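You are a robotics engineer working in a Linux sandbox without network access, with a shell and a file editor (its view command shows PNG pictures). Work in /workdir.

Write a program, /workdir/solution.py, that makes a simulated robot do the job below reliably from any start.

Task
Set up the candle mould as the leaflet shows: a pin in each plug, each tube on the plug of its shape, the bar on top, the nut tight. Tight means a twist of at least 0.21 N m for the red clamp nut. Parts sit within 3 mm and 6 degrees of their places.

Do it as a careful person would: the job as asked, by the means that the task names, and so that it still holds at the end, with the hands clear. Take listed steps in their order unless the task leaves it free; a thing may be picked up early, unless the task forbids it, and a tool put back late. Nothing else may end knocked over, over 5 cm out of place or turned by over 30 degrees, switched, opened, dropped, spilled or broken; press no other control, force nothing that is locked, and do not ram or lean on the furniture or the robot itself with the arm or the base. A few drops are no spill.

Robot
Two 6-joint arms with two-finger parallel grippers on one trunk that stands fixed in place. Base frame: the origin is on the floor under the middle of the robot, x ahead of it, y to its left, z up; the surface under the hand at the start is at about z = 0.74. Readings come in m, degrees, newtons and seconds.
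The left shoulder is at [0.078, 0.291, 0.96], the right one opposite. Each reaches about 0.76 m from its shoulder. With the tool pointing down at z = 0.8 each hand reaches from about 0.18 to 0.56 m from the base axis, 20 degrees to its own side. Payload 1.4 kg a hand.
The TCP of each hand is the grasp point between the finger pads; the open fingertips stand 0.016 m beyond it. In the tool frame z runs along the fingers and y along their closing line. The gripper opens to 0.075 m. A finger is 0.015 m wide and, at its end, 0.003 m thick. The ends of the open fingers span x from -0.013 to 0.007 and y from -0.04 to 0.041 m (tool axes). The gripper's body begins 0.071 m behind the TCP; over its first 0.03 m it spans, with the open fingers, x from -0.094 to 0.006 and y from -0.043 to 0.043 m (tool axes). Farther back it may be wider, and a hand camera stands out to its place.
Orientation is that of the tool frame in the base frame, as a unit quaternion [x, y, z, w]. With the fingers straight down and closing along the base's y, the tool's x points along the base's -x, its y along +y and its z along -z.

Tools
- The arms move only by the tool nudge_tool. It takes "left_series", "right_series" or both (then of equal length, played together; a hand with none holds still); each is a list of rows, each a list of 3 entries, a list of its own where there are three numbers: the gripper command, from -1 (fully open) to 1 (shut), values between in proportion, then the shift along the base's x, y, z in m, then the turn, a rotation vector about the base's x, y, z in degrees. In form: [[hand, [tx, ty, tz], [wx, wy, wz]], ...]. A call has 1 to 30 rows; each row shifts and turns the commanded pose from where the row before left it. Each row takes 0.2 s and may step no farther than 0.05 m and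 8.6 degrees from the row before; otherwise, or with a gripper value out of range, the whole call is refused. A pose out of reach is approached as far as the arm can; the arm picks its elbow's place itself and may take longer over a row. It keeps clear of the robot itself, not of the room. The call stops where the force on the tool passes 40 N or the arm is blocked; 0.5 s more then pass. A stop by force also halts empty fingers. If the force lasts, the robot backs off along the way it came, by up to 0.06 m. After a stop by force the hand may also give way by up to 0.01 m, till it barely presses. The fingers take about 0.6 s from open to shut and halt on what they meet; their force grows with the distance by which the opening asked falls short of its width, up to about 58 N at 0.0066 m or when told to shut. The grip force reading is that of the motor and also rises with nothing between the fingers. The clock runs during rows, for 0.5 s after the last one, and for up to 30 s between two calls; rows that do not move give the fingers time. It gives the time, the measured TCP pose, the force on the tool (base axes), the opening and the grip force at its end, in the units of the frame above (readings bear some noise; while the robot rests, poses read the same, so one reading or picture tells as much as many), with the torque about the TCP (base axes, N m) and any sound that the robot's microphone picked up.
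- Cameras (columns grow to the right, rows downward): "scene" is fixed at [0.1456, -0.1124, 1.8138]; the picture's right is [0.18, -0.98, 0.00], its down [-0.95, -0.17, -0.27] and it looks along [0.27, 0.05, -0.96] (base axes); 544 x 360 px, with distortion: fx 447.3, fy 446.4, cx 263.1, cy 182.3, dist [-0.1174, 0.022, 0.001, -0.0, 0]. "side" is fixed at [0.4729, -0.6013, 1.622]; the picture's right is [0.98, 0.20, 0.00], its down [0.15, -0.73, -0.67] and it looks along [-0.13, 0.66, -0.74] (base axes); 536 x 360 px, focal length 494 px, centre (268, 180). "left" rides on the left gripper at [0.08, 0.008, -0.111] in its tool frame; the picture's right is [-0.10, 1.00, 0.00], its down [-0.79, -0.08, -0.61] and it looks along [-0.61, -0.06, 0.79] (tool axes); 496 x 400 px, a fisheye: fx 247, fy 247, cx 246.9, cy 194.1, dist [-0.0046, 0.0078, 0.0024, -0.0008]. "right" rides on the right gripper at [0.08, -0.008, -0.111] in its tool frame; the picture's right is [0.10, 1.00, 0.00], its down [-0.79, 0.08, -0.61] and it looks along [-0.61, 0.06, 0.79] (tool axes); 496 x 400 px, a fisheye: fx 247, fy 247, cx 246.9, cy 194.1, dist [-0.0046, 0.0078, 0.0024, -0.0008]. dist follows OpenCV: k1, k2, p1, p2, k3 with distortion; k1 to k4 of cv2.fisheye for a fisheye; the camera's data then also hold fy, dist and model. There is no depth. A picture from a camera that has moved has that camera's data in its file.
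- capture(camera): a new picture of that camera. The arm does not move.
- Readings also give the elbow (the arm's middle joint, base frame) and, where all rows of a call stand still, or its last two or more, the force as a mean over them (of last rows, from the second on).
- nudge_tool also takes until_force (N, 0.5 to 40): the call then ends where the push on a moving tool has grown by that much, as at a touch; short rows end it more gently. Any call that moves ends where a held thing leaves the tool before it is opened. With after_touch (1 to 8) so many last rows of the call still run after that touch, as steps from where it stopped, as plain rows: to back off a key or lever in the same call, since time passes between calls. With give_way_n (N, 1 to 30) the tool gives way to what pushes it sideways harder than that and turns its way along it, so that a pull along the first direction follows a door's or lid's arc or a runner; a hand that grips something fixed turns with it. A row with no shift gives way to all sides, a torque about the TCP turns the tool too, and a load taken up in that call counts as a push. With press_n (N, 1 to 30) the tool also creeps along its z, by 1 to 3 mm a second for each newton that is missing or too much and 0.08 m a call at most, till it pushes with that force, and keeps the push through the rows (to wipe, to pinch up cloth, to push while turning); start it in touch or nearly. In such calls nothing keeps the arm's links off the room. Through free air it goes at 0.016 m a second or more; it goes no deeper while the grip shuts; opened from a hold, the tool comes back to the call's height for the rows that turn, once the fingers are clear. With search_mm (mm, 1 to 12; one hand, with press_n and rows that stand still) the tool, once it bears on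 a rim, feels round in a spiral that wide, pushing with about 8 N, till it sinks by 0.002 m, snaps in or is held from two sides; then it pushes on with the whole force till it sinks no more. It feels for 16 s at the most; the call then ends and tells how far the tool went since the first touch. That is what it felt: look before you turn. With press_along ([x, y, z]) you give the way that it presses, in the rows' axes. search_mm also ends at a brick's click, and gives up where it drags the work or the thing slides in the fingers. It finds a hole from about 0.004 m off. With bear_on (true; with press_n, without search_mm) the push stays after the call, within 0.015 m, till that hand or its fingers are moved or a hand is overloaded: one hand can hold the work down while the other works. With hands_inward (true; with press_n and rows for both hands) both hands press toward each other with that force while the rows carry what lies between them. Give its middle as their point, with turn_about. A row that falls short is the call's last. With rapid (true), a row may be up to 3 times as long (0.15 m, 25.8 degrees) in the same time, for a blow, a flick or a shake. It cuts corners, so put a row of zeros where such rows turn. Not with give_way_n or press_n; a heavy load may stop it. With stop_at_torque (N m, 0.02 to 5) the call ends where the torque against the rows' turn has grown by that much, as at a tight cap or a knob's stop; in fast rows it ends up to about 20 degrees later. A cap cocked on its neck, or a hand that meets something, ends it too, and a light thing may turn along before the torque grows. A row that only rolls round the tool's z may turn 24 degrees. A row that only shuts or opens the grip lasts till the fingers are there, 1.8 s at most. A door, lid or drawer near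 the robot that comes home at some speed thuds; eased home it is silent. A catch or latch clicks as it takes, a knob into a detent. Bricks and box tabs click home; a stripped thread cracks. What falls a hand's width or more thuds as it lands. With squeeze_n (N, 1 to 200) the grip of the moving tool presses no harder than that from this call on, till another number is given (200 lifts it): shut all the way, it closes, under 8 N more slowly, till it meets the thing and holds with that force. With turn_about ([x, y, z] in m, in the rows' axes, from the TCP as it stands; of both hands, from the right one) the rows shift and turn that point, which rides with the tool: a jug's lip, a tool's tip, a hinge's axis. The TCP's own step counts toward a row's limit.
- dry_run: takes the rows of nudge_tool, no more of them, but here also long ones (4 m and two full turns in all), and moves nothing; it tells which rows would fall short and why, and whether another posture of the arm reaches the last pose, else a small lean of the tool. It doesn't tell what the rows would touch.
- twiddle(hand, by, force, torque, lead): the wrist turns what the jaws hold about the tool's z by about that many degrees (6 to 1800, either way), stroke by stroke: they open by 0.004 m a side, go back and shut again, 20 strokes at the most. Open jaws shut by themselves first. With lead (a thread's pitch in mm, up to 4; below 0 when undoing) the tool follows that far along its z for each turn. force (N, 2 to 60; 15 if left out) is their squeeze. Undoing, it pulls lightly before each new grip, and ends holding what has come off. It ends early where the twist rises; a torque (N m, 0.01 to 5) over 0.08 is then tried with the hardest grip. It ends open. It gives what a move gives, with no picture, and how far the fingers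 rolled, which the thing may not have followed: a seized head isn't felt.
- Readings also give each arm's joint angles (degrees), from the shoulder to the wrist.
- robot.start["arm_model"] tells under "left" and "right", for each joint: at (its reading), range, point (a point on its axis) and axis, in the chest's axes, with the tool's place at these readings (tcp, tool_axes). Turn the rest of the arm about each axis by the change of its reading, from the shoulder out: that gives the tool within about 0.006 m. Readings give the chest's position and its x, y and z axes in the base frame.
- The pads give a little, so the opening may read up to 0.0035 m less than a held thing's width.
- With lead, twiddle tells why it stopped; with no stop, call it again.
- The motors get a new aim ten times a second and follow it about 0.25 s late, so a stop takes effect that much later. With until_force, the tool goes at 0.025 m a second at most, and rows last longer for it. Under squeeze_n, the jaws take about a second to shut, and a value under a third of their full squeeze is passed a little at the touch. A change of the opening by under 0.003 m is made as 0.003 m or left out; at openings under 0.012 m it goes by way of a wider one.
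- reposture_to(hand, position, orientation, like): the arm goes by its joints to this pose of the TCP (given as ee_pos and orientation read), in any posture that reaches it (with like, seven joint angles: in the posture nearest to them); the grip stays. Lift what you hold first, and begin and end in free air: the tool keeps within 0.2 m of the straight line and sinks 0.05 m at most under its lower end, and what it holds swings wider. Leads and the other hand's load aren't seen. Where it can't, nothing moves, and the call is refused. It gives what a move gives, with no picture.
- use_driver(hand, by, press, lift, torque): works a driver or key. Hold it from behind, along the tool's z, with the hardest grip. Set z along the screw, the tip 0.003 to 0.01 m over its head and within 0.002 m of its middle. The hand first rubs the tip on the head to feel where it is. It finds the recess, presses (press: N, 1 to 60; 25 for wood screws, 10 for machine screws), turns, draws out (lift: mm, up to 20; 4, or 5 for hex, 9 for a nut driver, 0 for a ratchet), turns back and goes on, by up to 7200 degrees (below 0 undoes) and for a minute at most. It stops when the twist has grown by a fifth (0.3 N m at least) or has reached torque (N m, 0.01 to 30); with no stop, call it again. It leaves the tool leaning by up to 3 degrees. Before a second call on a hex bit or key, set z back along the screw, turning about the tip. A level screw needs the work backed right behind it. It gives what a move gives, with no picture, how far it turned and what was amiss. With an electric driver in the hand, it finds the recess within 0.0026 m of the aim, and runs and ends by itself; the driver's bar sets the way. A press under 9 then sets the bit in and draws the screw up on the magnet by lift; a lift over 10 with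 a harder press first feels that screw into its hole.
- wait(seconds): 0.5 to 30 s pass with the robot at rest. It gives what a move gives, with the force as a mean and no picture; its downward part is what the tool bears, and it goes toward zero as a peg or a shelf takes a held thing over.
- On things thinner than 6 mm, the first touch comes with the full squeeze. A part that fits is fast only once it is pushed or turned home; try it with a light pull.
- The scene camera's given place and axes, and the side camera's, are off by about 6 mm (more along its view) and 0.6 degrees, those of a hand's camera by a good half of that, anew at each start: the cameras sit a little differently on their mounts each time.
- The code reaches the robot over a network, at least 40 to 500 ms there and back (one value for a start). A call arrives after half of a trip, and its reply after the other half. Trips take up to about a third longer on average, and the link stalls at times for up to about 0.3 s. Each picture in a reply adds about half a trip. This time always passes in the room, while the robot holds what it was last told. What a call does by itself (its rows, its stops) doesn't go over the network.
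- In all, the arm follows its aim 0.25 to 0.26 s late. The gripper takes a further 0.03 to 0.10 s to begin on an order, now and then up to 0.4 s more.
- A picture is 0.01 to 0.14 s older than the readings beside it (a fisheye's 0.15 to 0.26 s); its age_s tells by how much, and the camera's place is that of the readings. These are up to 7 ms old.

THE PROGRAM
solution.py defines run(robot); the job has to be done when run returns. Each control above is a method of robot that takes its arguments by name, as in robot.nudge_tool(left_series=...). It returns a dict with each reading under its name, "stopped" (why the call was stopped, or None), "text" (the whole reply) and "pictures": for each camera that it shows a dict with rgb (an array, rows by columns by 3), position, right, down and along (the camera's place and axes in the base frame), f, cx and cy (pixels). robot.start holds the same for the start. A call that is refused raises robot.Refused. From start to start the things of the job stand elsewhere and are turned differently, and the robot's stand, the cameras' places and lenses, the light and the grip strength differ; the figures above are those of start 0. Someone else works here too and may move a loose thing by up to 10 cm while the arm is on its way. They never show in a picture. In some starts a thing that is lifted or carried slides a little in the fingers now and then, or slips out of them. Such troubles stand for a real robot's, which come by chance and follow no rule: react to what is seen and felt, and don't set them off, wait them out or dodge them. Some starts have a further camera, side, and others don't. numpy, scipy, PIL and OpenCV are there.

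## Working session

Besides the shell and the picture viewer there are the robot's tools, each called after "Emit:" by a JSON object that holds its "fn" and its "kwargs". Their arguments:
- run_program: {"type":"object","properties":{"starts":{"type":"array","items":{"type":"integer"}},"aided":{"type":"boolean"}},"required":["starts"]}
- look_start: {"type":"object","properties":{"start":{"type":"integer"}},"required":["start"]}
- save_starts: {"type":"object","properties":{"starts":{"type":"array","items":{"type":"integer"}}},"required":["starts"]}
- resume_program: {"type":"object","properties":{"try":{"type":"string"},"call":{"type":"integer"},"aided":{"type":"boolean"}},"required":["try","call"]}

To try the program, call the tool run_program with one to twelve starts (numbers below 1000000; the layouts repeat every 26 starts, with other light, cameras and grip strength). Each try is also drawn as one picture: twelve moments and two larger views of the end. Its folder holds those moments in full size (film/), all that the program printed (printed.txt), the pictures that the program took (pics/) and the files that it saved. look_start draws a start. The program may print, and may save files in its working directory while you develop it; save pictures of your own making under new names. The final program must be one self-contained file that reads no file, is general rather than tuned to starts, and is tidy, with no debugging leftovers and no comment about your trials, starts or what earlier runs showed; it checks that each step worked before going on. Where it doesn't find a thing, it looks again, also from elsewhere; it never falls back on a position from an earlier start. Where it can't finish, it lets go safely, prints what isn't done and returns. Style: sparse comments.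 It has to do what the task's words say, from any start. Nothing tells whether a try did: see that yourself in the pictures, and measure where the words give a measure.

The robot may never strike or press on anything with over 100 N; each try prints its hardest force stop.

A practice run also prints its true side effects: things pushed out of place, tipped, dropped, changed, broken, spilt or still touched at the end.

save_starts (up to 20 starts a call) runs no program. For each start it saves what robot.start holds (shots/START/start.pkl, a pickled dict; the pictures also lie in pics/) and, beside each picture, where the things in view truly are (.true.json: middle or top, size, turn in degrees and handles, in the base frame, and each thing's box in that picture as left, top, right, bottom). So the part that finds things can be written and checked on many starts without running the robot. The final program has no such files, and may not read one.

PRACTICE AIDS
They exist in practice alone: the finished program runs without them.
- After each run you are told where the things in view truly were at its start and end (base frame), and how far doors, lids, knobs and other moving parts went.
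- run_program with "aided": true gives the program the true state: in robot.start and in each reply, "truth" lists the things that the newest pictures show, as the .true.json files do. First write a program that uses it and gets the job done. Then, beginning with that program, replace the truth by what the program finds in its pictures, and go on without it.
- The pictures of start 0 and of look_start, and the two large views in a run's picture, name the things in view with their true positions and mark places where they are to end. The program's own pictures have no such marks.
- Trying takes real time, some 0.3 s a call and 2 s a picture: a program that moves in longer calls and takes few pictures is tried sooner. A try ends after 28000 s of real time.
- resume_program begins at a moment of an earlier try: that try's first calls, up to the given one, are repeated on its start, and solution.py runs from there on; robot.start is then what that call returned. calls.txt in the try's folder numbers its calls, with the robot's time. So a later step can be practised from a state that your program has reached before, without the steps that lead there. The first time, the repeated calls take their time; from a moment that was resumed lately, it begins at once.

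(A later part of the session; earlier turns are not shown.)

```bash
cd /workdir/dev; cat p3.py p4.py
```

```text
# ---------------------------------------------------------------- arms

class Chain:
    """Closed-form kinematics of one arm, in joint angles that are alike for both arms."""
    JOINTS = [0, 1, 3, 4, 5, 6]

    def __init__(self, start, side):
        model, chest = start['arm_model'][side], np.array(start['chest position'])
        mirror = np.sign(model['axis'][0][2])
        self.side = side
        self.sign, self.zero = np.array([mirror, 1, 1, 1, mirror, mirror]), rad([0, 0, 0, 0, 90, 0])
        self.limits = np.sort((rad(model['range'])[self.JOINTS].T - self.zero).T * self.sign[:, None])
        q, P = self.canonical(model['at']), np.array(model['point'])[self.JOINTS] + chest
        self.root = np.r_[P[0, :2], P[1, 2]]
        forearm, wrist = rot(2, -q[0]) @ (P[3] - P[2]), rot(2, q[0]) @ rot(1, q[1:4].sum())
        self.bend = q[1] + q[2] - np.arctan2(forearm[0], forearm[2])
        self.links = norm(P[1] - self.root), norm(P[2] - P[1]), norm(forearm), (P[4] - P[3]) @ wrist[:, 2]
        self.tip = ((model['tcp'] + chest - P[3] - self.links[3] * wrist[:, 2])
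                    @ wrist @ rot(0, q[4]) @ rot(2, q[5]))

    def canonical(self, degrees):
        return (rad(degrees)[self.JOINTS] - self.zero) * self.sign

    def frames(self, q):
        """The places of shoulder, elbow and the two wrist joints, and the tool's pose."""
        yaw, pitch = rot(2, q[..., 0]), np.cumsum(q[..., 1:4], -1) - (0, self.bend, 0)
        points = [self.root + self.links[0] * yaw[..., 0]]
        for k in range(3):
            R = yaw @ rot(1, pitch[..., k])
            points.append(points[-1] + self.links[k + 1] * R[..., 2])
        R = R @ rot(0, q[..., 4]) @ rot(2, q[..., 5])
        return points, pose(points[-1] + R @ self.tip, R)

    def fk(self, q):
        return self.frames(q)[1]

    def jacobian(self, q):
        return offset(self.fk(q + 1e-6 * np.eye(6)), self.fk(q)).T / 1e-6

    def ik(self, T):
        offset_, upper, fore, wrist = self.links
        w = apply(T, -self.tip) - self.root
        yaw = np.arctan2(w[..., 1], w[..., 0])
        L = rot(2, -yaw) @ T[..., :3, :3]
        pitch = np.arctan2(L[..., 0, 2], L[..., 2, 2]) % (2 * np.pi)
        r = np.hypot(w[..., 0], w[..., 1]) - offset_ - wrist * np.sin(pitch)
        z = w[..., 2] - wrist * np.cos(pitch)
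        fold = np.arccos(np.clip((r * r + z * z - upper ** 2 - fore ** 2) / (2 * upper * fore), -1, 1))
        lift = np.arctan2(r, z) - np.arctan2(fore * np.sin(fold), upper + fore * np.cos(fold))
        return np.stack([yaw, lift, fold + self.bend, pitch - lift - fold - self.bend,
                         -np.arcsin(np.clip(L[..., 1, 2], -1, 1)), np.arctan2(L[..., 1, 0], L[..., 1, 1])], -1)

    def margin(self, q):
        """Degrees to the nearest joint limit or to a stretched elbow."""
        limits = np.minimum(q - self.limits[:, 0], self.limits[:, 1] - q).min(-1)
        return np.degrees(np.minimum(limits, (q[..., 2] - self.bend - rad(8)) / 3))

    def weight(self, q):
        """The rough torque of the arm's own weight on each joint."""
        P, T = self.frames(q)
        centres = [(a + b) / 2 for a, b in zip(P, P[1:])] + [P[3] + T[..., :3, :3] @ (0.005, 0, 0.07)]
        yaw = rot(2, q[..., 0])
        axes = [yaw[..., 1]] * 3 + [(yaw @ rot(1, q[..., 1:4].sum(-1)))[..., 0]]
        torque = np.zeros(q.shape)
        for j, axis in enumerate(axes):
            lever = sum(force * (c - P[j]) for force, c in zip((11.8, 9.8, 5.9, 9.8)[j:], centres[j:]))
            torque[..., j + 1] = lever[..., 0] * axis[..., 1] - lever[..., 1] * axis[..., 0]
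        return torque

    def read(self, reply):
        """Joint angles from a reply, sharpened by its finer tool pose."""
        q = self.canonical(reply[self.side + '_joint angles'])
        T = pose(reply[self.side + '_ee_pos'], Rotation.from_quat(reply[self.side + '_orientation']).as_matrix())
        weights = np.repeat([4.0, 0.75], 3)
        J = self.jacobian(q) * weights[:, None]
        return q + np.linalg.solve(J.T @ J + np.eye(6), J.T @ (weights * offset(T, self.fk(q))))


class Fingers:
    """The gripper's shape in the tool frame."""
    OPEN, FACE, TIP = 0.075, 0.0057, 0.016
    DEPTHS = np.array([-0.071, -0.052, -0.042, -0.03, -0.015, -0.005, 0.005, 0.015])
    THICKNESS = np.array([0.0221, 0.0221, 0.0187, 0.0134, 0.0072, 0.0057, 0.0037, 0.0016])
    BACK = np.array([-0.075, -0.065, -0.056, -0.0448, -0.031, -0.022, -0.0138, -0.0036])

    def __init__(self, gap):
        self.gap = gap

    def edges(self, eye):
        rows, z = [], np.linspace(-0.05, 0.013, 24)
        for k in (-1, 1):
            outer = np.c_[0 * z + self.FACE, k * (self.gap / 2 + np.interp(z, self.DEPTHS, self.THICKNESS)), z]
            inner = np.c_[np.interp(z, self.DEPTHS, self.BACK),
                          k * (self.gap / 2 + np.interp(z, (-0.03, -0.01, 0.005), (0.002, 0.0005, 0.0001))), z][8:]
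            rows += [edges(P, unit(np.gradient(P, axis=0)), (0, side, 0), -BRIGHT, contrast=14)
                     for P, side in ((outer, k), (inner, -k))]
            rows.append(edges([(0.0034, k * (self.gap / 2 + 0.001), 0.0159)], (0, 1, 0), UP, -BRIGHT, 14, 3))
        return np.vstack(rows)

    def shell(self):
        for k in (-1, 1):
            rings = [[(self.FACE, k * (self.gap / 2 + t), z), (self.FACE, k * self.gap / 2, z), (x, k * self.gap / 2, z)]
                     for z, t, x in zip(self.DEPTHS, self.THICKNESS, self.BACK)]
            yield from (np.array(a + b) for a, b in zip(rings, rings[1:]))
        yield np.array([(x, y, z) for x in (0.006, -0.094) for y in (-0.062, 0, 0.062) for z in (-0.067, -0.13)])

    def balls(self):
        """Spheres that cover fingers, body and camera, as rows of middle and radius."""
        rows = []
        for z in (0.0142, 0.01, 0.005, -0.001, -0.008, -0.016, -0.026, -0.038, -0.052):
            r, back = max(np.interp(z, self.DEPTHS, self.THICKNESS) / 2, 0.0015), np.interp(z, self.DEPTHS, self.BACK)
            count = int((self.FACE - back) / (r + 0.003)) + 1
            rows += [(x, k * (self.gap / 2 + r), z, r) for k in (-1, 1)
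                     for x in np.linspace(back + r / 2, self.FACE + 0.001 - r, max(count, 2))]
        wide = max(0.028, self.gap / 2 + 0.004)
        rows += [(x, y, -0.085, 0.02) for x in (-0.01, -0.044, -0.078) for y in np.linspace(-wide, wide, 4)]
        rows += [(-0.044, 0, -0.12, 0.042), (0.015, 0, -0.115, 0.015), (0.045, 0, -0.12, 0.015), (0.085, 0, -0.118, 0.027)]
        return np.array(rows)


class Lead:
    """How far a command has to lead the joints, for their friction and for the weight in the hand.

    A Kalman filter learns a scale for each joint's friction, and that weight.
    """
    STIFFNESS = np.array([80, 80, 80, 10, 10, 10])
    IDLE, PER_TORQUE = rad([0.25, 0.34, 0.05, 0.18, 0.36, 0.34]), rad([0, 0.042, 0.08, 0.46, 0.45, 0])

    def __init__(self, chain):
        self.chain, self.state, self.cov = chain, np.r_[np.ones(6), 0.0], np.diag([0.12 ** 2] * 6 + [0])

    def carry(self, weight):
        self.cov[6], self.cov[:, 6] = 0, 0
        self.state[6], self.cov[6, 6] = weight, 0.25 ** 2 * (weight > 0)

    def terms(self, q, heading):
        band = self.IDLE + self.PER_TORQUE * np.abs(self.chain.weight(q))
        return np.c_[np.diag(heading * band), self.chain.jacobian(q)[2] / self.STIFFNESS]

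    def at(self, q, heading):
        return self.terms(q, heading) @ self.state

    def learn(self, q, heading, seen):
        H, back = self.terms(q, heading), np.linalg.inv(self.chain.jacobian(q))
        self.cov += np.diag([0.015 ** 2] * 6 + [0])
        S = H @ self.cov @ H.T + back @ spread(0.7, 0.13) @ back.T + rad(0.06) ** 2 * np.eye(6)
        miss = seen - H @ self.state
        gain = self.cov @ H.T @ np.linalg.inv(S) / max(1, miss @ np.linalg.solve(S, miss) / 10)
        self.state, self.cov = self.state + gain @ miss, self.cov - gain @ H @ self.cov


class Hand:
    """One arm with its camera. It corrects for joint friction and for errors in the joint readings."""
    PLAY = rad([0.17, 0.05, 0.04, 0.03, 0.05, 0.04])
    # Error terms: joint offsets, sag under load, the tool's seat and the shoulder's seat.
    USUAL = np.r_[np.zeros(6), rad([0, 0.02, 0.05, 0.25, 0.8, 0]), 0.0015, 0, 0.0015, np.zeros(9)]
    DOUBT = np.r_[rad([0.5, 1.2, 1.8, 2, 1.5, 2.8, 0, 0.05, 0.1, 0.25, 0.3, 0]), [0.0015] * 3, rad([0.3] * 3),
                  0.007, 0.007, 0.001, rad([0, 0, 0.6])]

    def __init__(self, robot, side):
        self.robot, self.side, self.chain = robot, side, Chain(robot.start, side)
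        self.reply, self.q = robot.start, self.chain.read(robot.start)
        self.aim, self.grip = self.chain.fk(self.q), -1.0
        self.lead, self.slack = Lead(self.chain), np.zeros(6)
        self.mount = inv(self.aim) @ View(robot.start['pictures'][side]).T
        self.errors, self.gains = self.USUAL, 1.0
        self.calibrated, self.load, self.hold = False, None, None

    @property
    def gap(self):
        return self.reply[self.side + '_finger_gap']

    @property
    def twist(self):
        return self.reply[self.side + '_wrist_torque'][2]

    @property
    def links(self):
        return self.q - self.PLAY * self.slack

    @property
    def T(self):
        return self.tool(self.links)

    def tool(self, q, errors=None):
        e = self.errors if errors is None else errors
        T = self.chain.fk(q + e[:6] + e[6:12] * self.chain.weight(q))
        return nudged(np.eye(4), e[18:]) @ T @ nudged(np.eye(4), e[12:18])

    def joints(self, T):
        e = self.errors
        q = self.chain.ik(inv(nudged(np.eye(4), e[18:])) @ T @ inv(nudged(np.eye(4), e[12:18]))) - e[:6]
        return q - e[6:12] * self.chain.weight(q - e[6:12] * self.chain.weight(q))

    def balls(self, q, gap):
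        """The middles and radii of spheres round gripper, forearm and load, at joint positions q."""
        rows, P = Fingers(gap).balls(), self.chain.frames(q)[0]
        if self.load is not None:
            cover = self.load.balls()
            rows = np.vstack([rows, np.c_[apply(self.hold, cover[:, :3]), cover[:, 3]]])
        arm = np.stack([P[1] + t * (P[2] - P[1]) for t in (0, 0.25, 0.5, 0.75, 1)] + [P[3]], -2)
        return np.concatenate([arm, apply(self.tool(q), rows[:, :3])], -2), np.r_[[0.045] * 6, rows[:, 3]]

    def shell(self):
        P, T = self.chain.frames(self.q)
        star = 0.06 * np.vstack([np.eye(3), -np.eye(3)])
        return ([np.vstack([a + star, b + star]) for a, b in zip(P, P[1:])]
                + [apply(T, points) for points in Fingers(self.gap).shell()]
                + [np.vstack([P[3], apply(T, self.mount[:3, 3]) + star / 2])])

    def row_to(self, aim):
        step = offset(aim, self.aim)
        shift, turn = step[:3].round(4), np.degrees(step[3:]).round(2)
        self.aim = nudged(self.aim, np.r_[shift, rad(turn)])
        return [self.grip, shift.tolist(), turn.tolist()]

    def send(self, aims, **options):
        """Plays commanded poses, split into rows that the robot accepts."""
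        poses, last = [], self.aim
        for aim in aims:
            step = offset(aim, last)
            n = int(max(norm(step[:3]) / 0.045, norm(step[3:]) / rad(8))) + 1
            poses += [nudged(last, step * (k + 1) / n) for k in range(n)]
            last = aim
        for k in range(0, len(poses), 30):
            rows = [self.row_to(T) for T in poses[k:k + 30]]
            self.take(self.robot.nudge_tool(**{self.side + '_series': rows}, **options))
            if self.reply['stopped'] or 'out of reach' in self.reply['text']:
                self.aim = self.chain.fk(self.q)
                return False
        return True

    def take(self, reply):
        q = self.chain.read(reply)
        self.slack = np.clip(self.slack + (q - self.q) / (2 * self.PLAY), -1, 1)
        self.reply, self.q = reply, q

    def follow(self, path, free=True, **options):
        """Runs through joint positions, each led by as much as friction will hold the joints back."""
        last, slack, still = self.links, self.slack, rad(0.05)
        travel = np.array(path) - last
        first = travel[(np.abs(travel) > still).argmax(0), range(6)]
        heading = np.where(np.where(np.abs(first) > still, first, slack) < 0, -1, 1)
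        aims = list(np.linspace(self.chain.ik(self.aim), self.q + self.lead.at(last, heading), 4)[1:3])
        for q in path:
            heading = np.where((last - q) * heading > still, -heading, heading)
            ahead = np.maximum((q - last) * heading, 0) * heading
            last, slack = last + ahead, np.clip(slack + ahead / self.PLAY, -1, 1)
            aims.append(q + self.PLAY * slack + self.lead.at(q, heading))
        aims = np.clip(aims, self.chain.limits[:, 0] + rad(0.3), self.chain.limits[:, 1] - rad(0.3))
        done = self.send(self.chain.fk(np.vstack([aims, aims[-1:]])), **options)
        if done and free and np.abs(travel).max() > rad(2):
            self.lead.learn(self.q, heading, self.chain.ik(self.aim) - self.q)
        return done

    def pushing(self, T, point, force, torque=(0, 0, 0)):
        """The joint aims with which a point of the tool, held at T, exerts this force and torque."""
        q = self.joints(T)
        wrench = np.r_[force, torque + np.cross(T[:3, :3] @ point, force)]
        return q + wrench @ self.chain.jacobian(q) / Lead.STIFFNESS

    def line(self, T, step=0.012, **options):
        """A straight move that slows down at its end."""
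        d = offset(T, self.T)
        n = int(max(norm(d[:3]), 0.2 * norm(d[3:])) / step) + 1
        t = np.r_[np.arange(1, n) / n, 1 - 0.4 / n, 1 - 0.12 / n, 1][:, None]
        return self.follow(self.joints(nudged(self.T, d * t)), **options)

    def settle(self, T, tolerance, point=np.zeros(3), step=0.012):
        """Moves straight to T, and corrects till a point of the tool is near its place there."""
        for _ in range(4):
            if norm((apply(self.T, point) - apply(T, point)) * (1, 1, 0.6)) < tolerance:
                break
            self.line(T, step)

    def set_gap(self, gap, **options):
        self.grip = float(np.clip(1 - 2 * gap / Fingers.OPEN, -1, 1))
        self.send([self.aim] * 2, **options)

    def carry(self, part, hold=None):
        self.load, self.hold = part, hold
        self.lead.carry(part.weight if part else 0.0)

    def look(self):
        view = View(self.robot.capture(camera=self.side)['pictures'][self.side], self.gains)
        view.T = self.T @ self.mount
        return view.without(apply(self.T, P) for P in Fingers(self.gap).shell())

    def find_fingers(self, views):
        """Corrects the camera's seat on the gripper by where it sees the open fingers."""
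        view = copy.copy(views[0])
        view.T, view.blocked = self.mount, 0 * view.blocked
        view.image = np.mean([np.sqrt(64 * v.image) for v in views], 0)
        fit = Fit(view, Fingers(Fingers.OPEN), np.eye(4), hinged(spread(2.7, 0.25), view.eye),
                  reaches=(12, 10, 8, 6, 4, 3, 2, 2))
        if fit.quality > 0.4:
            self.mount = inv(fit.T) @ self.mount

    def calibrate(self, sightings, base):
        """Fits the error terms to sightings of the base: joints, the camera pose assumed, the fit."""
        Q, cameras, fits = zip(*sightings)
        Q, cameras, seen = np.array(Q), np.array(cameras), np.array([fit.T for fit in fits])
        sharpness = np.linalg.inv(np.linalg.cholesky([2 * fit.cov + spread(0.4, 0.08) for fit in fits]))

        def residuals(x):
            expected = cameras @ inv(self.tool(Q, self.USUAL + x * self.DOUBT) @ self.mount) @ base
            r = (sharpness @ offset(expected, seen)[..., None]).ravel()
            return np.r_[r / (1 + r * r / 9) ** 0.25, x]

        result = least_squares(residuals, np.zeros(len(self.USUAL)))
        self.errors = self.USUAL + result.x * self.DOUBT
        return norm(result.fun[:6 * len(Q)].reshape(-1, 6), axis=1)


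# ---------------------------------------------------------------- planning

TILTS = rad(np.arange(-20, 66, 5))


def clearance(hand, q, gap, obstacles, floor=True):
    """The least distance between the arm at joint positions q and the things round it."""
    P, radii = hand.balls(q, gap)
    # Only the fingers and their load may come down to the table.
    headroom = P[..., 2] - TABLE - np.where(radii < 0.0125, -0.012, 0.01)
    trunk = np.maximum(np.maximum(P[..., 0] - 0.12, P[..., 2] - 0.98), np.abs(P[..., 1]) - 0.38)
    free = np.minimum(headroom, trunk) - radii if floor else np.ones(P.shape[:-1])
    for thing in obstacles:
        near = norm(P - thing.middle, axis=-1) - radii < norm(thing.half) + thing.height / 2 + 0.12
        near &= P[..., 2] - radii < thing.middle[2] + max(thing.height, 0.11) + 0.04
        free[near] = np.minimum(free[near], thing.distance(P[near]) - np.broadcast_to(radii, near.shape)[near])
    return free.min(-1)


def pose_costs(hand, poses, lifts, gap, obstacles):
    """How awkward tool poses are, together with the way up from them; infinite where impossible."""
    q = hand.joints(np.stack([shifted(poses, UP * lift) for lift in lifts], 1))
    margin, cost = hand.chain.margin(q).min(1), np.full(len(poses), np.inf)
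    for k in np.array_split(np.flatnonzero(margin > 2.5), 4):
        if len(k):
            room = clearance(hand, q[k], gap, obstacles).min(1)
            cost[k] = np.where(room > 0.001, 0.008 / np.maximum(room, 0.001), np.inf)
    return cost + 5 / np.maximum(margin, 1) + 0.25 * (q[:, 0, 4:] ** 2).sum(1)


class Grasp:
    """A hand, its pose G on a part, and the part's pose at the goal; the cost covers both ends."""

    def __init__(self, cost, hand, G, width, pinch, goal):
        self.cost, self.hand, self.G, self.width, self.pinch, self.goal = cost, hand, G, width, pinch, goal
        self.hold = inv(G)


def open_gap(width):
    return np.minimum(width + 0.016, Fingers.OPEN)


def parting_gap(width):
    return np.maximum(width + 0.007, 0.014)


def best_grasp(hand, part, goal, obstacles, rough=False):
    """The best way for one hand to bring a part to its goal.

    In a rough move a tube may be taken from any side, and may end turned in any way.
    """
    askew = rough and isinstance(part, Tube)
    sides, turns = (rad(Part.sides), 0) if askew else (rad(part.sides), part.turns)
    rise, sweep = (0.04, 0) if rough else (part.rise, part.sweep)
    options = [(tilt, *pinch) for tilt in TILTS for pinch in part.pinches(tilt)]
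    tilts, heights, points, extras = map(np.array, zip(*options))
    G = pose(heights[:, None] * UP, tool_axes(sides[:, None], tilts)) @ pose(-points)
    widths = np.array([part.width(side) for side in sides]).round(3)
    take, put = np.zeros((2,) + G.shape[:2])
    for width in np.unique(widths):
        k, shape = widths == width, (-1, len(options))
        poses = G[k].reshape(-1, 4, 4)
        take[k] = pose_costs(hand, part.T @ poses, (0, 0.025, 0.05), open_gap(width), obstacles).reshape(shape)
        put[k] = pose_costs(hand, goal @ poses, (0, 0.025, rise), parting_gap(width), obstacles).reshape(shape)
    take += 60 * askew * (widths - widths.min())[:, None]
    put = np.mean([np.roll(put, k, 0) for k in range(sweep + 1)], 0)
    alike = np.cos((sides[:, None] - sides) * turns) > 0.999
    cost = (take[:, None] + put + np.where(alike, 0, np.inf)[..., None]
            + extras + ((tilts - rad(part.best_tilt)) / rad(30)) ** 2)
    a, b, m = np.unravel_index(cost.argmin(), cost.shape)
    return Grasp(cost[a, b, m], hand, G[a, m], widths[a], points[m], goal @ flat(0, 0, sides[b] - sides[a], 0))


def joint_path(hand, corners):
    """Steps of one row each along straight lines in joint space, slower at both ends."""
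    fine = np.vstack([np.linspace(a, b, 20) for a, b in zip(corners, corners[1:])])
    T = hand.chain.fk(fine)
    d = offset(T[1:], T[:-1])
    rows = np.r_[0, np.cumsum(np.max([norm(d[:, :3], axis=1) / 0.03, norm(d[:, 3:], axis=1) / rad(6.5),
                                      np.abs(np.diff(fine, axis=0)).max(1) / rad(7)], 0) + 1e-9)]
    t = np.linspace(0, 1, int(1.25 * rows[-1]) + 3)[1:]
    t = t - 0.75 * np.sin(2 * np.pi * t) / (2 * np.pi) * np.where(t < 0.5, 0.5, 1)
    return np.stack([np.interp(t * rows[-1], rows, column) for column in fine.T], 1), fine


def route(hand, goal, obstacles, room=0.025):
    """A path to the goal joints that passes over all loose parts, and higher or nearer if need be."""
    def via(q, up, back):
        T, (P, radii) = hand.tool(q), hand.balls(q, hand.gap)
        up += far * max(0, TABLE + 0.11 - (P[:, 2] - radii).min())
        inward = unit((hand.chain.root - T[:3, 3]) * (1, 1, 0))
        q = hand.joints(shifted(T, UP * up + back * inward))
        return np.clip(q, hand.chain.limits[:, 0] + rad(3), hand.chain.limits[:, 1] - rad(3))

    ends = np.array([hand.links, goal])
    far = norm(np.diff(hand.tool(ends)[:, :2, 3], axis=0)) > 0.05
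    allowed = np.minimum(clearance(hand, ends, hand.gap, obstacles) - 0.002, room)
    detours, best = [(0, 0), (0.04, 0), (0.08, 0), (0.06, 0.06), (0.13, 0.03), (0.12, 0.12)], (-np.inf, None)
    for first, second in sorted(((a, b) for a in detours for b in detours), key=np.sum):
        path, fine = joint_path(hand, [ends[0], via(ends[0], *first), via(goal, *second), goal])
        P = hand.chain.fk(fine)[:, :3, 3]
        wanted = np.minimum(room, (allowed + 0.15 * norm(P[:, None] - P[[0, -1]], axis=-1)).min(1))
        spare = (clearance(hand, fine, hand.gap, obstacles) - wanted).min()
        if spare >= 0:
            return path
        best = max(best, (spare, path), key=lambda option: option[0])
    if best[0] < -0.6 * room:
        raise Trouble('no free way for the %s arm' % hand.side)
    return best[1]


def viewpoints(hand, base, obstacles, count=6):
    """Joint positions, as unlike each other as can be, from which the hand sees the whole base."""
    random, n = np.random.default_rng(0), 2500
    P = base.T[:3, 3] + random.uniform((-0.16, -0.14, 0.16), (0.0, 0.14, 0.22), (n, 3))
    azimuth = np.arctan2(*(P - hand.chain.root).T[1::-1]) + random.uniform(-0.7, 0.7, n)
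    T = pose(P, tool_axes(azimuth, random.uniform(0, 0.8, n)) @ rot(2, random.uniform(-0.8, 0.8, n)))
    q = hand.joints(T)
    sight = unit(apply(inv(T @ hand.mount), apply(base.T, [(x, 0, base.PLATE) for x in (-0.135, 0, 0.135)])))
    q = q[(hand.chain.margin(q) > 5) & (sight[..., 2].min(1) > 0.7) & (sight[:, 1, 1] < -0.08)
          & (sight[..., 1].min(1) > -0.6)]
    q = q[clearance(hand, q, Fingers.OPEN, obstacles) > 0.04] if len(q) else q
    if len(q) < count:
        raise Trouble('the %s hand cannot look at the base' % hand.side)
    chosen = [q[norm(q - q.mean(0), axis=1).argmin()]]
    while len(chosen) < count:
        chosen.append(q[norm(q[:, None] - np.array(chosen), axis=-1).min(1).argmax()])
    tour = [chosen.pop(0)]
    while chosen:
        tour.append(chosen.pop(norm(chosen - tour[-1], axis=1).argmin()))
    return tour
```

```bash
cd /workdir/dev; cat p5.py
```

```text
# ---------------------------------------------------------------- the map of the kit

class Bench:
    """Where the parts are, and the pictures that tell it."""

    def __init__(self, robot):
        self.robot, self.hands = robot, [Hand(robot, side) for side in ('left', 'right')]
        self.base, self.leaflet, self.block, self.bar, self.nut = Base(), Leaflet(), Block(), Bar(), Nut()
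        self.pins, self.tubes = [Pin() for _ in range(4)], make_tubes()
        self.parts = [self.base, self.leaflet, self.block, self.bar, self.nut] + self.pins + self.tubes
        self.scene_gains, self.scene_fix = 1.0, np.eye(4)
        for tube, x in zip(self.tubes, Base.SEATS):
            tube.place = pose((x, 0, Base.PLATE))
        self.bar.place = pose(UP * (Base.PLATE + self.tubes[0].height))
        self.nut.place = shifted(self.bar.place, UP * self.bar.height)

    def things(self, *excepted):
        excepted += tuple(hand.load for hand in self.hands)
        return [part for part in self.parts if part.T is not None and part not in excepted]

    def loose(self):
        return [part for part in self.things(self.base, self.leaflet) if part.seat is None and not part.in_block]

    def scene(self):
        view = View(self.robot.capture(camera='scene')['pictures']['scene'], self.scene_gains)
        view.T = self.scene_fix @ view.T
        return view.without(shell for hand in self.hands for shell in hand.shell())

    def loads(self):
        return [shell for hand in self.hands if hand.load for shell in hand.load.at(hand.T @ hand.hold).shell()]

    def unhidden(self, view, part, T):
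        """The view without what stands in front of the part."""
        reach = norm(T[:2, 3] - view.eye[:2])
        shells = [shell for thing in self.things(part, self.leaflet, self.base, self.block) for shell in thing.shell()
                  if norm(thing.T[:2, 3] - view.eye[:2]) < reach or (part is self.base and thing.seat is not None)]
        return view.without(shells + self.loads())

    def open_table(self, P):
        x, y, _ = np.moveaxis(apply(inv(self.base.T), P), -1, 0)
        on_leaflet = apply(inv(levelled(self.leaflet.T)), P)
        return (((np.abs(x) > 0.14) | (np.abs(y) > 0.045))
                & ((np.abs(on_leaflet[..., 0]) > 0.22) | (on_leaflet[..., 1] > 0)))

    def locate(self, view, part, middle, radius):
        """Notes the part's pose on the table, if the view shows it within radius of middle."""
        best = part.sure, None
        for score, T in detect(view, part, middle, radius, self.open_table, 3):
            if score > 0.3:
                fit = search(self.unhidden(view, part, T), part, T, spread((3, 3, 1), (0.3, 0.3, 4)), 600, 2)
                best = max(best, ((score + fit.quality) / 2, fit.T), key=lambda option: option[0])
        if best[1] is not None:
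            self.note(part, best[1])
        return best[1] is not None

    def track(self, view, part):
        """Updates a loose part's pose. True if it was seen, False if it is missing, None if it is hidden."""
        T = levelled(part.T)
        own = self.unhidden(view, part, T)
        if len(visible_edges(own, part, T)) < 0.55 * len(part.edges(apply(inv(T), view.eye))):
            return None
        fit = search(own, part, T, spread((3, 3, 1), (0.3, 0.3, 4)), 600, 2)
        if fit.quality < 0.5:
            return self.locate(view, part, T[:2, 3], 0.13)
        self.note(part, fit.T)
        return True

    def note(self, part, T):
        """Takes the pose T, or the one that looks the same and is nearest to the pose known so far."""
        if part.T is not None:
            turn, alike = yaw_of(inv(T) @ part.T), part.turns / (2 * np.pi)
            T = T @ flat(0, 0, np.round(turn * alike) / alike if alike else turn, 0)
        part.T = T
        for other in self.parts:
            if part is self.base and other.seat is not None:
                other.T = T @ other.seat
            elif part is self.block and other.in_block:
                other.T = T @ pose((Block.HOLES[self.pins.index(other)], 0, Block.HOLE_FLOOR))

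    def survey(self):
        view, base = self.scene(), self.base
        score, T = detect(view, base, (0.5, 0.0), 0.3, count=1)[0]
        fit = max((search(view, base, T @ flat(0, 0, yaw, 0), spread((3, 3, 6), (0.3, 0.3, 1.5)))
                   for yaw in (0, np.pi)), key=lambda fit: fit.support)
        if (score + fit.quality) / 2 < base.sure:
            raise Trouble('the base was not found')
        base.T = fit.T
        self.scene_gains, self.scene_fix = base.gains(view), levelled(fit.T) @ inv(fit.T)
        base.T = levelled(fit.T)
        view = self.scene()
        usual = base.T @ pose((0, -0.135, 0.005), rot(0, Leaflet.LEAN))
        fit = search(view, self.leaflet, usual, spread((20, 15, 1), (1, 0.2, 5), base.T[:3, :3]), 6000)
        self.leaflet.T = fit.T if fit.quality > 0.45 else usual
        for part in self.tubes + [self.block, self.bar, self.nut]:
            self.locate(view, part, base.T[:2, 3], 0.42)

    def see_base(self, view):
        low, T = self.unhidden(view, self.base, self.base.T), levelled(self.base.T)
        cov = spread((2, 2, 0.8), (0.25, 0.25, 0.7))
        fit = Fit(low, self.base, T, cov)
        if fit.quality < 0.5 and fit.support > 25:
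            fit = search(low, self.base, T, spread((6, 6, 0.8), (0.25, 0.25, 2.5)))
        if fit.quality > 0.35:
            T, cov = fit.T, fit.cov + spread(0.2, 0.05)
        if any(tube.seat is not None for tube in self.tubes):
            fit = Fit(view.without(self.loads()), Crown(self.parts), T, cov)
            T = fit.T if fit.quality > 0.35 else T
        self.note(self.base, T)

    def see_load(self, view, grasp):
        """Finds the load in the fingers: near to where it was gripped, or wherever it has slid."""
        hand, part, T = grasp.hand, grasp.hand.load, grasp.hand.T

        def fitted(prior, mm, degrees, *effort):
            cov = hinged(spread(mm, degrees, T[:3, :3]), apply(T, grasp.pinch) - prior[:3, 3])
            return search(view, part, prior, cov, *effort)

        fit = fitted(T @ grasp.hold, (1.2, 0.5, 1.2), (0.6, 1.5, 0.6), 800, 2)
        if fit.quality < 0.6 or fit.surprise > 12:
            wide = fitted(T @ grasp.hold, (8, 0.5, 8), (0.6, 10, 0.6), 5000, 4)
            if wide.support > 1.15 * fit.support and wide.quality > 0.45:
                fit, grasp.hold = wide, inv(T) @ wide.T
        hand.hold = inv(T) @ fit.T if fit.quality > 0.3 else grasp.hold

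    def free_spots(self, part, obstacles):
        """Bare places on the mat for a part, those with most room for the hand first."""
        yaws = rad(np.arange(0, 180, 15 if part is self.bar else 180))
        grid = np.meshgrid(np.arange(-0.26, 0.27, 0.02), np.arange(0.07, 0.3, 0.02), yaws)
        mat, cover = levelled(self.leaflet.T), part.balls()
        spots = mat @ flat(*(a.ravel() for a in grid), 0)
        rim = apply(spots, rectangle(*(part.half + 0.008), 0.015).points @ np.eye(2, 3))
        view = self.scene().without(part.shell())
        uv = view.project(rim)
        tint = unit(sample(view.image, uv))
        bare = (norm(tint - np.median(tint, (0, 1)), axis=-1) < 0.08) | ~view.shows(uv)
        x, y, _ = np.moveaxis(apply(inv(mat), rim), -1, 0)
        room = np.min([(thing.distance(apply(spots, cover[:, :3])) - cover[:, 3]).min(1)
                       for thing in self.things(part)], 0)
        free = (bare.mean(1) > 0.75) & (np.abs(x).max(1) < 0.29) & (y.max(1) < 0.31) & (room > 0.015)
        middles = spots[:, :3, 3] + 0.02 * UP
        hand_room = np.min([thing.distance(middles) for thing in obstacles + self.things(part)], 0)
        reach = np.min([norm((middles - hand.chain.root)[:, :2], axis=1) for hand in self.hands], 0)
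        merit = np.minimum(hand_room, 0.1) + np.minimum(room, 0.03) - 0.5 * np.abs(reach - 0.38)
        chosen = []
        for T in spots[free][np.argsort(-merit[free])]:
            if all(norm(offset(T, other) * (1, 1, 1, 0, 0, 0.1)) > 0.045 for other in chosen) and len(chosen) < 8:
                chosen.append(T)
        return chosen


# ---------------------------------------------------------------- moving parts about

class Cell(Bench):
    """The two hands at the bench. One works at a time, while the other is parked."""
    AWKWARD = 8

    def __init__(self, robot):
        super().__init__(robot)
        self.active, self.grasp = None, None

    def park(self, hand):
        out = np.sign(hand.chain.root[1])
        self.travel(hand, hand.joints(pose((0.23, 0.5 * out, 1.07), tool_axes(rad(50) * out, rad(25)))))
        self.active = None

    def engage(self, hand):
        """Makes this hand (or none) the one at work."""
        if self.active not in (None, hand):
            self.park(self.active)
        self.active = hand

    def travel(self, hand, q, room=0.025):
        if not hand.follow(route(hand, q, self.things(), room)):
            raise Trouble('the %s arm was stopped on its way' % hand.side)

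    def calibrate(self, hand):
        self.engage(hand)
        hand.set_gap(Fingers.OPEN)
        base, views, sightings = self.base, [], []
        for q in viewpoints(hand, base, self.things()):
            self.travel(hand, q, 0.04)
            views.append((hand.look(), hand.links))
        hand.find_fingers([view for view, _ in views])
        for view, q in views:
            view.T = hand.tool(q) @ hand.mount
            T = detect(view, base, base.T[:2, 3], 0.05, count=1)[0][1]
            T = T @ flat(0, 0, np.pi * (np.cos(yaw_of(T) - yaw_of(base.T)) < 0), 0)
            fit = search(view, base, T, spread(3, 1.5) if len(sightings) > 1 else spread(6, 3))
            fit = Fit(view, base, fit.T, spread(10, 5))
            if fit.quality > 0.45:
                sightings.append((q, view.T, fit))
                misfit = hand.calibrate(sightings, base.T)
        if len(sightings) < 4 or np.median(misfit) > 4:
            raise Trouble('the %s arm could not be calibrated' % hand.side)
        hand.gains, hand.calibrated = base.gains(view), True

    def find(self, part):
        """Looks for a part whose place is not known: from above, then with each hand."""
        self.engage(None)
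        middle = self.base.T[:2, 3]
        if self.locate(self.scene(), part, middle, 0.42):
            return
        for hand in self.hands:
            for q in viewpoints(hand, self.base, self.things()):
                self.engage(hand)
                self.travel(hand, q, 0.04)
                if self.locate(hand.look(), part, middle, 0.36):
                    return
        raise Trouble('the %s was not found' % part.name)

    def choose(self, part, goal, obstacles, rough=False):
        grasps = [best_grasp(hand, part, goal, obstacles, rough) for hand in self.hands]
        return min(grasps, key=lambda grasp: grasp.cost + 0.6 * (grasp.hand is not self.active))

    def sight(self, hand, part):
        """Looks at a part that is about to be picked up, and at its neighbours. Tells whether all stayed."""
        view, target, stayed = hand.look(), self.block if part.in_block else part, True
        for thing in self.loose():
            if thing is target or norm(thing.middle - part.middle) < 0.22:
                before, seen = thing.T, self.track(view, thing)
                change = offset(thing.T, before)
                stayed &= norm(change[:3]) < 0.012 and abs(change[5]) < rad(10)
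                if thing is target and not (seen or self.locate(view, thing, thing.T[:2, 3], 0.13)):
                    thing.T = None
                    raise Trouble('the %s is not where it was' % thing.name)
        if part.in_block:
            part.sunk = self.block.height - Block.HOLE_FLOOR
            part.T = search(view, part, part.T, hinged(spread(0.7, (1.2, 1.2, 0.1)), 0.009 * UP), 800, 2).T
        return stayed

    def approach(self, part, goal, rough):
        """Brings an open hand to just above a part, and follows the part if it is moved meanwhile."""
        for _ in range(4):
            grasp = self.choose(part, goal, self.things(part), rough)
            if grasp.cost == np.inf:
                raise Trouble('there is no grasp for the %s' % part.name)
            hand, clear = grasp.hand, part.height - apply(grasp.G, UP * Fingers.TIP)[2] + 0.012
            self.engage(hand)
            hand.set_gap(open_gap(grasp.width))
            self.travel(hand, hand.joints(shifted(part.T @ grasp.G, UP * max(clear + 0.015, 0.05))))
            if self.sight(hand, part):
                hand.settle(shifted(part.T @ grasp.G, UP * clear), 0.004)
                if self.sight(hand, part):
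                    hand.settle(shifted(part.T @ grasp.G, UP * clear), 0.002, grasp.pinch)
                    return grasp
        raise Trouble('the %s does not stay put' % part.name)

    def pick(self, part, goal, rough=False):
        grasp = self.approach(part, goal, rough)
        hand, T = grasp.hand, part.T @ grasp.G
        hand.settle(T, 0.0012, grasp.pinch, 0.008)
        miss = apply(inv(hand.T) @ T, grasp.pinch) - grasp.pinch
        if norm(miss) > 0.006:
            raise Trouble('the fingers did not get down to the %s' % part.name)
        hand.set_gap(0, squeeze_n=part.squeeze)
        if not self.grips(hand, part) or hand.gap > grasp.width + 0.004:
            hand.set_gap(open_gap(grasp.width))
            raise Trouble('the fingers missed the %s' % part.name)
        grasp.hold, grasp.goal = pose(miss * (1, 0, 1)) @ grasp.hold, inv(self.base.T) @ grasp.goal
        self.grasp, part.in_block, part.sunk = grasp, False, 0.0
        hand.carry(part, grasp.hold)
        hand.line(shifted(hand.T, 0.03 * part.T[:3, 2]), 0.006, free=False)
        hand.line(shifted(hand.T, 0.02 * UP))
        self.check(grasp, base=False)
        return grasp

    @staticmethod
    def grips(hand, part):
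        return hand.gap > max(2 * part.half.min() - 0.006, 0.0008)

    def check(self, grasp, load=True, base=True):
        hand = grasp.hand
        if not self.grips(hand, hand.load):
            raise Trouble('the %s slipped out of the fingers' % hand.load.name)
        view = hand.look()
        if load:
            self.see_load(view, grasp)
        if base:
            self.see_base(view)

    def over(self, grasp, height, aside=(0, 0), yaw=0.0):
        """The tool's pose that holds its load at a height above the goal."""
        return self.base.T @ shifted(grasp.goal, (*aside, height)) @ flat(0, 0, yaw, 0) @ inv(grasp.hand.hold)

    def height(self, grasp):
        return (inv(self.base.T) @ grasp.hand.T @ grasp.hand.hold)[2, 3] - grasp.goal[2, 3]

    def aim(self, grasp, height, tolerance, aside=(0, 0)):
        grasp.hand.settle(self.over(grasp, height, aside), tolerance, grasp.hand.hold[:3, 3], 0.008)

    def push(self, grasp, height, aside=(0, 0)):
        """Lowers the load toward a height; the soft arm presses lightly on whatever is in the way."""
        grasp.hand.line(self.over(grasp, height, aside), 0.003, free=False)
        return self.height(grasp)

    def release(self, grasp):
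        hand, part = grasp.hand, grasp.hand.load
        part.T, self.grasp = hand.T @ hand.hold, None
        hand.carry(None)
        hand.follow([hand.links], free=False)
        hand.set_gap(parting_gap(grasp.width))
        hand.line(shifted(hand.T, UP * max(0.05, part.middle[2] + part.height / 2 + 0.04 - hand.T[2, 3])), 0.008)

    def put_down(self, grasp):
        hand, part = grasp.hand, grasp.hand.load
        self.travel(hand, hand.joints(self.over(grasp, 0.04)))
        self.check(grasp, base=False)
        self.aim(grasp, 0.008, 0.003)
        self.push(grasp, -0.006)
        self.release(grasp)
        part.T = levelled(part.T)
        self.track(hand.look(), part)

    def move_aside(self, part, obstacles, cost):
        """Moves a part to a spot from which it can be set in place at less than this cost."""
        self.engage(None)
        plans = []
        for spot in self.free_spots(part, obstacles):
            onward = self.choose(part.at(spot), self.base.T @ part.place, obstacles).cost
            if onward < min(cost - 2, self.AWKWARD) and len(plans) < 4:
                plans.append((onward + self.choose(part, spot, self.things(part), True).cost, spot))
        total, spot = min(plans, key=lambda plan: plan[0], default=(np.inf, None))
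        if total < np.inf and total < 2 * cost:
            self.put_down(self.pick(part, spot, True))


# ---------------------------------------------------------------- the job

class Job(Cell):
    PECKS = 1e-3 * np.array([(0, 0), (0, 0), (1.5, 0), (-1.5, 0), (0, 1.5), (0, -1.5), (0, 0)])
    PIN_LEAN, BAR_YAW, STROKE = rad(3), rad(2.7), rad(15) * Nut.sweep
    TIGHT = 0.42

    def prepare(self):
        for hand in self.hands:
            self.park(hand)
        self.survey()
        for hand in self.hands:
            if not hand.calibrated:
                self.calibrate(hand)
        for part in self.tubes + [self.block, self.bar, self.nut]:
            if part.T is None:
                self.find(part)
        pins = sorted(self.pins, key=lambda pin: pin.T[0, 3])
        for pin, x in zip(pins, sorted(Base.SEATS, key=lambda x: -x * self.base.T[0, 0])):
            pin.place = pose((x, 0, Base.PLUG_TOP - Base.HOLE_DEPTH))
        self.order = pins + [self.tubes[k] for k in (1, 2, 0, 3)] + [self.bar, self.nut]

    def in_the_way(self, part):
        """What will stand round a part when its turn comes."""
        before = self.order[:self.order.index(part)]
        return [other.at(self.base.T @ other.place) for other in before] + self.things(part, *before)

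    def review(self):
        """Follows things that were moved, and moves parts aside that would be hard to get at in their turn."""
        view = self.scene()
        for part in self.loose():
            self.track(view, part)
        for part in self.loose():
            if part.place is not None:
                obstacles = self.in_the_way(part)
                cost = self.choose(part, self.base.T @ part.place, obstacles).cost
                if cost > self.AWKWARD:
                    self.move_aside(part, obstacles, cost)

    def fetch(self, part):
        if self.grasp is None:
            source = self.block if part.in_block else part
            if source.T is None:
                self.find(source)
            self.review()
            self.pick(part, self.base.T @ part.place)
        return self.grasp

    def turn(self, grasp, height, angles, force=(0, 0, 0), aside=(0, 0), **options):
        """Turns the load through these angles about its axis, under a force in the mould's axes."""
        hand, force = grasp.hand, self.base.T[:3, :3] @ force
        path = [hand.pushing(self.over(grasp, height, aside, yaw), hand.hold[:3, 3], force) for yaw in angles]
        return hand.follow(path + path[-1:], free=False, **options)

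    def wiggle(self, grasp, sideways):
        hand = grasp.hand
        x, y, height = (inv(self.base.T) @ hand.T @ hand.hold)[:3, 3] - grasp.goal[:3, 3]
        self.turn(grasp, height, rad(4) * np.sin(np.linspace(0, 4 * np.pi, 27)[1:]), (sideways, 0, -3), (x, y))
        return self.height(grasp)

    def offer(self, grasp, aside):
        """Looks from close above, then lowers the load till it is in or bears on a rim. Gives its height."""
        part = grasp.hand.load
        self.aim(grasp, part.entry + 0.01, 0.003)
        if part.peek:
            self.aim(grasp, part.entry + 0.009, 0.003, (0, part.peek))
        self.check(grasp, load=not isinstance(part, Pin))
        self.aim(grasp, part.entry + 0.004, 0.001, aside)
        return self.push(grasp, part.entry - 0.009, aside)

    def bring(self, grasp):
        hand, part = grasp.hand, grasp.hand.load
        self.travel(hand, hand.joints(self.over(grasp, part.rise, (0, part.peek))))
        self.check(grasp)

    def insert(self, grasp, wiggles):
        part = grasp.hand.load
        through = part.entry - 0.005 - 0.002 * (part is self.bar)
        for aside in self.PECKS:
            if self.offer(grasp, aside) < through or any(self.wiggle(grasp, force) < through for force in wiggles):
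                return
        raise Trouble('the %s does not go in' % part.name)

    def press_home(self, grasp):
        for _ in range(3):
            self.push(grasp, max(self.height(grasp) - 0.012, -0.005))
            if self.height(grasp) < 0.0015:
                return
        raise Trouble('the %s does not go home' % grasp.hand.load.name)

    def leave(self, grasp):
        """Lets go of a part in its place, and makes sure that it is there."""
        hand, part = grasp.hand, grasp.hand.load
        self.release(grasp)
        part.seat = grasp.goal
        if part in self.tubes:
            self.base.covered[self.tubes.index(part)] = True
        self.note(self.base, self.base.T)
        view = hand.look()
        self.see_base(view)
        part.sunk = Base.HOLE_DEPTH
        fit = search(view, part, part.T, spread(1.5, 1.5), 800, 2)

    def set_pin(self, pin):
        grasp = self.fetch(pin)
        self.bring(grasp)
        self.insert(grasp, ())
        self.push(grasp, 0.002)
        # The pins have play. Leaning all one way round the post, they meet the holes of a slightly turned bar.
        lean = rot(0, -np.sign(pin.place[0, 3]) * self.PIN_LEAN)
        grasp.goal = turned_about(apply(pin.place, UP * Base.HOLE_DEPTH / 2), lean) @ grasp.goal
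        self.press_home(grasp)
        self.leave(grasp)

    def set_tube(self, tube):
        grasp = self.fetch(tube)
        self.bring(grasp)
        self.insert(grasp, (0,))
        self.press_home(grasp)
        self.leave(grasp)

    def set_bar(self, bar):
        grasp = self.fetch(bar)
        straight = grasp.goal
        grasp.goal = flat(0, 0, self.BAR_YAW, 0) @ straight
        try:
            self.bring(grasp)
            self.insert(grasp, (2.5, -2.5, 3.5, -3.5))
        finally:
            grasp.goal = straight
        self.push(grasp, 0.006)
        self.press_home(grasp)
        self.leave(grasp)

    def start_nut(self, nut):
        grasp = self.fetch(nut)
        hand, stroke = grasp.hand, np.linspace(0, -self.STROKE, 14)
        self.bring(grasp)
        for aside in self.PECKS:
            height = self.offer(grasp, aside)
            if height < 0.0105:
                self.turn(grasp, height, stroke, (0, 0, -3))
                self.turn(grasp, self.height(grasp), stroke[-1:], (0, 0, 3))
                if self.height(grasp) < height + 0.003:
                    self.turn(grasp, self.height(grasp), stroke[-1:])
                    nut.seat = shifted(grasp.goal, UP * Nut.THREAD_START)
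                    return
            hand.line(shifted(hand.T, 0.012 * UP))
        raise Trouble('the nut does not take the thread')

    def tighten(self, nut):
        grasp = self.grasp
        hand, stroke = grasp.hand, np.linspace(0, -self.STROKE, 14)
        hand.carry(None, inv(shifted(grasp.G, 0.0025 * UP)))
        height, idle, snug = Nut.THREAD_START, [], False
        for _ in range(40):
            height = max(height - Nut.PITCH * self.STROKE / (2 * np.pi), 0)
            hand.set_gap(parting_gap(grasp.width))
            self.turn(grasp, height, stroke[::-1])
            hand.set_gap(0, squeeze_n=30 if snug else 10)
            if not self.grips(hand, nut):
                raise Trouble('the fingers missed the nut')
            if not snug:
                snug = not self.turn(grasp, height, stroke, stop_at_torque=0.2) or hand.twist > 0.25
                idle += [hand.twist] * (not snug)
                hand.look()
                continue
            for angle in np.arange(0, -self.STROKE, -rad(5)):
                self.turn(grasp, height, (angle - rad(2.5), angle - rad(5)))
                hand.look()
                if hand.twist - np.median(idle) > self.TIGHT:
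                    hand.load = nut
                    self.leave(grasp)
                    return
            snug = False
        raise Trouble('the nut does not get tight')

    def recover(self):
        hand = self.active
        if hand is None:
            return
        if hand.load is not None:
            hand.set_gap(0)
            if not self.grips(hand, hand.load):
                raise RuntimeError('dropped')
        hand.line(shifted(hand.T, UP * max(0.03, TABLE + 0.2 - hand.T[2, 3])), 0.008, free=False)

    def steps(self):
        yield self.prepare,
        for part in self.order[:4]:
            yield self.set_pin, part
        for part in self.order[4:8]:
            yield self.set_tube, part
        yield self.set_bar, self.bar
        yield self.start_nut, self.nut
        yield self.tighten, self.nut
        yield self.engage, None
```

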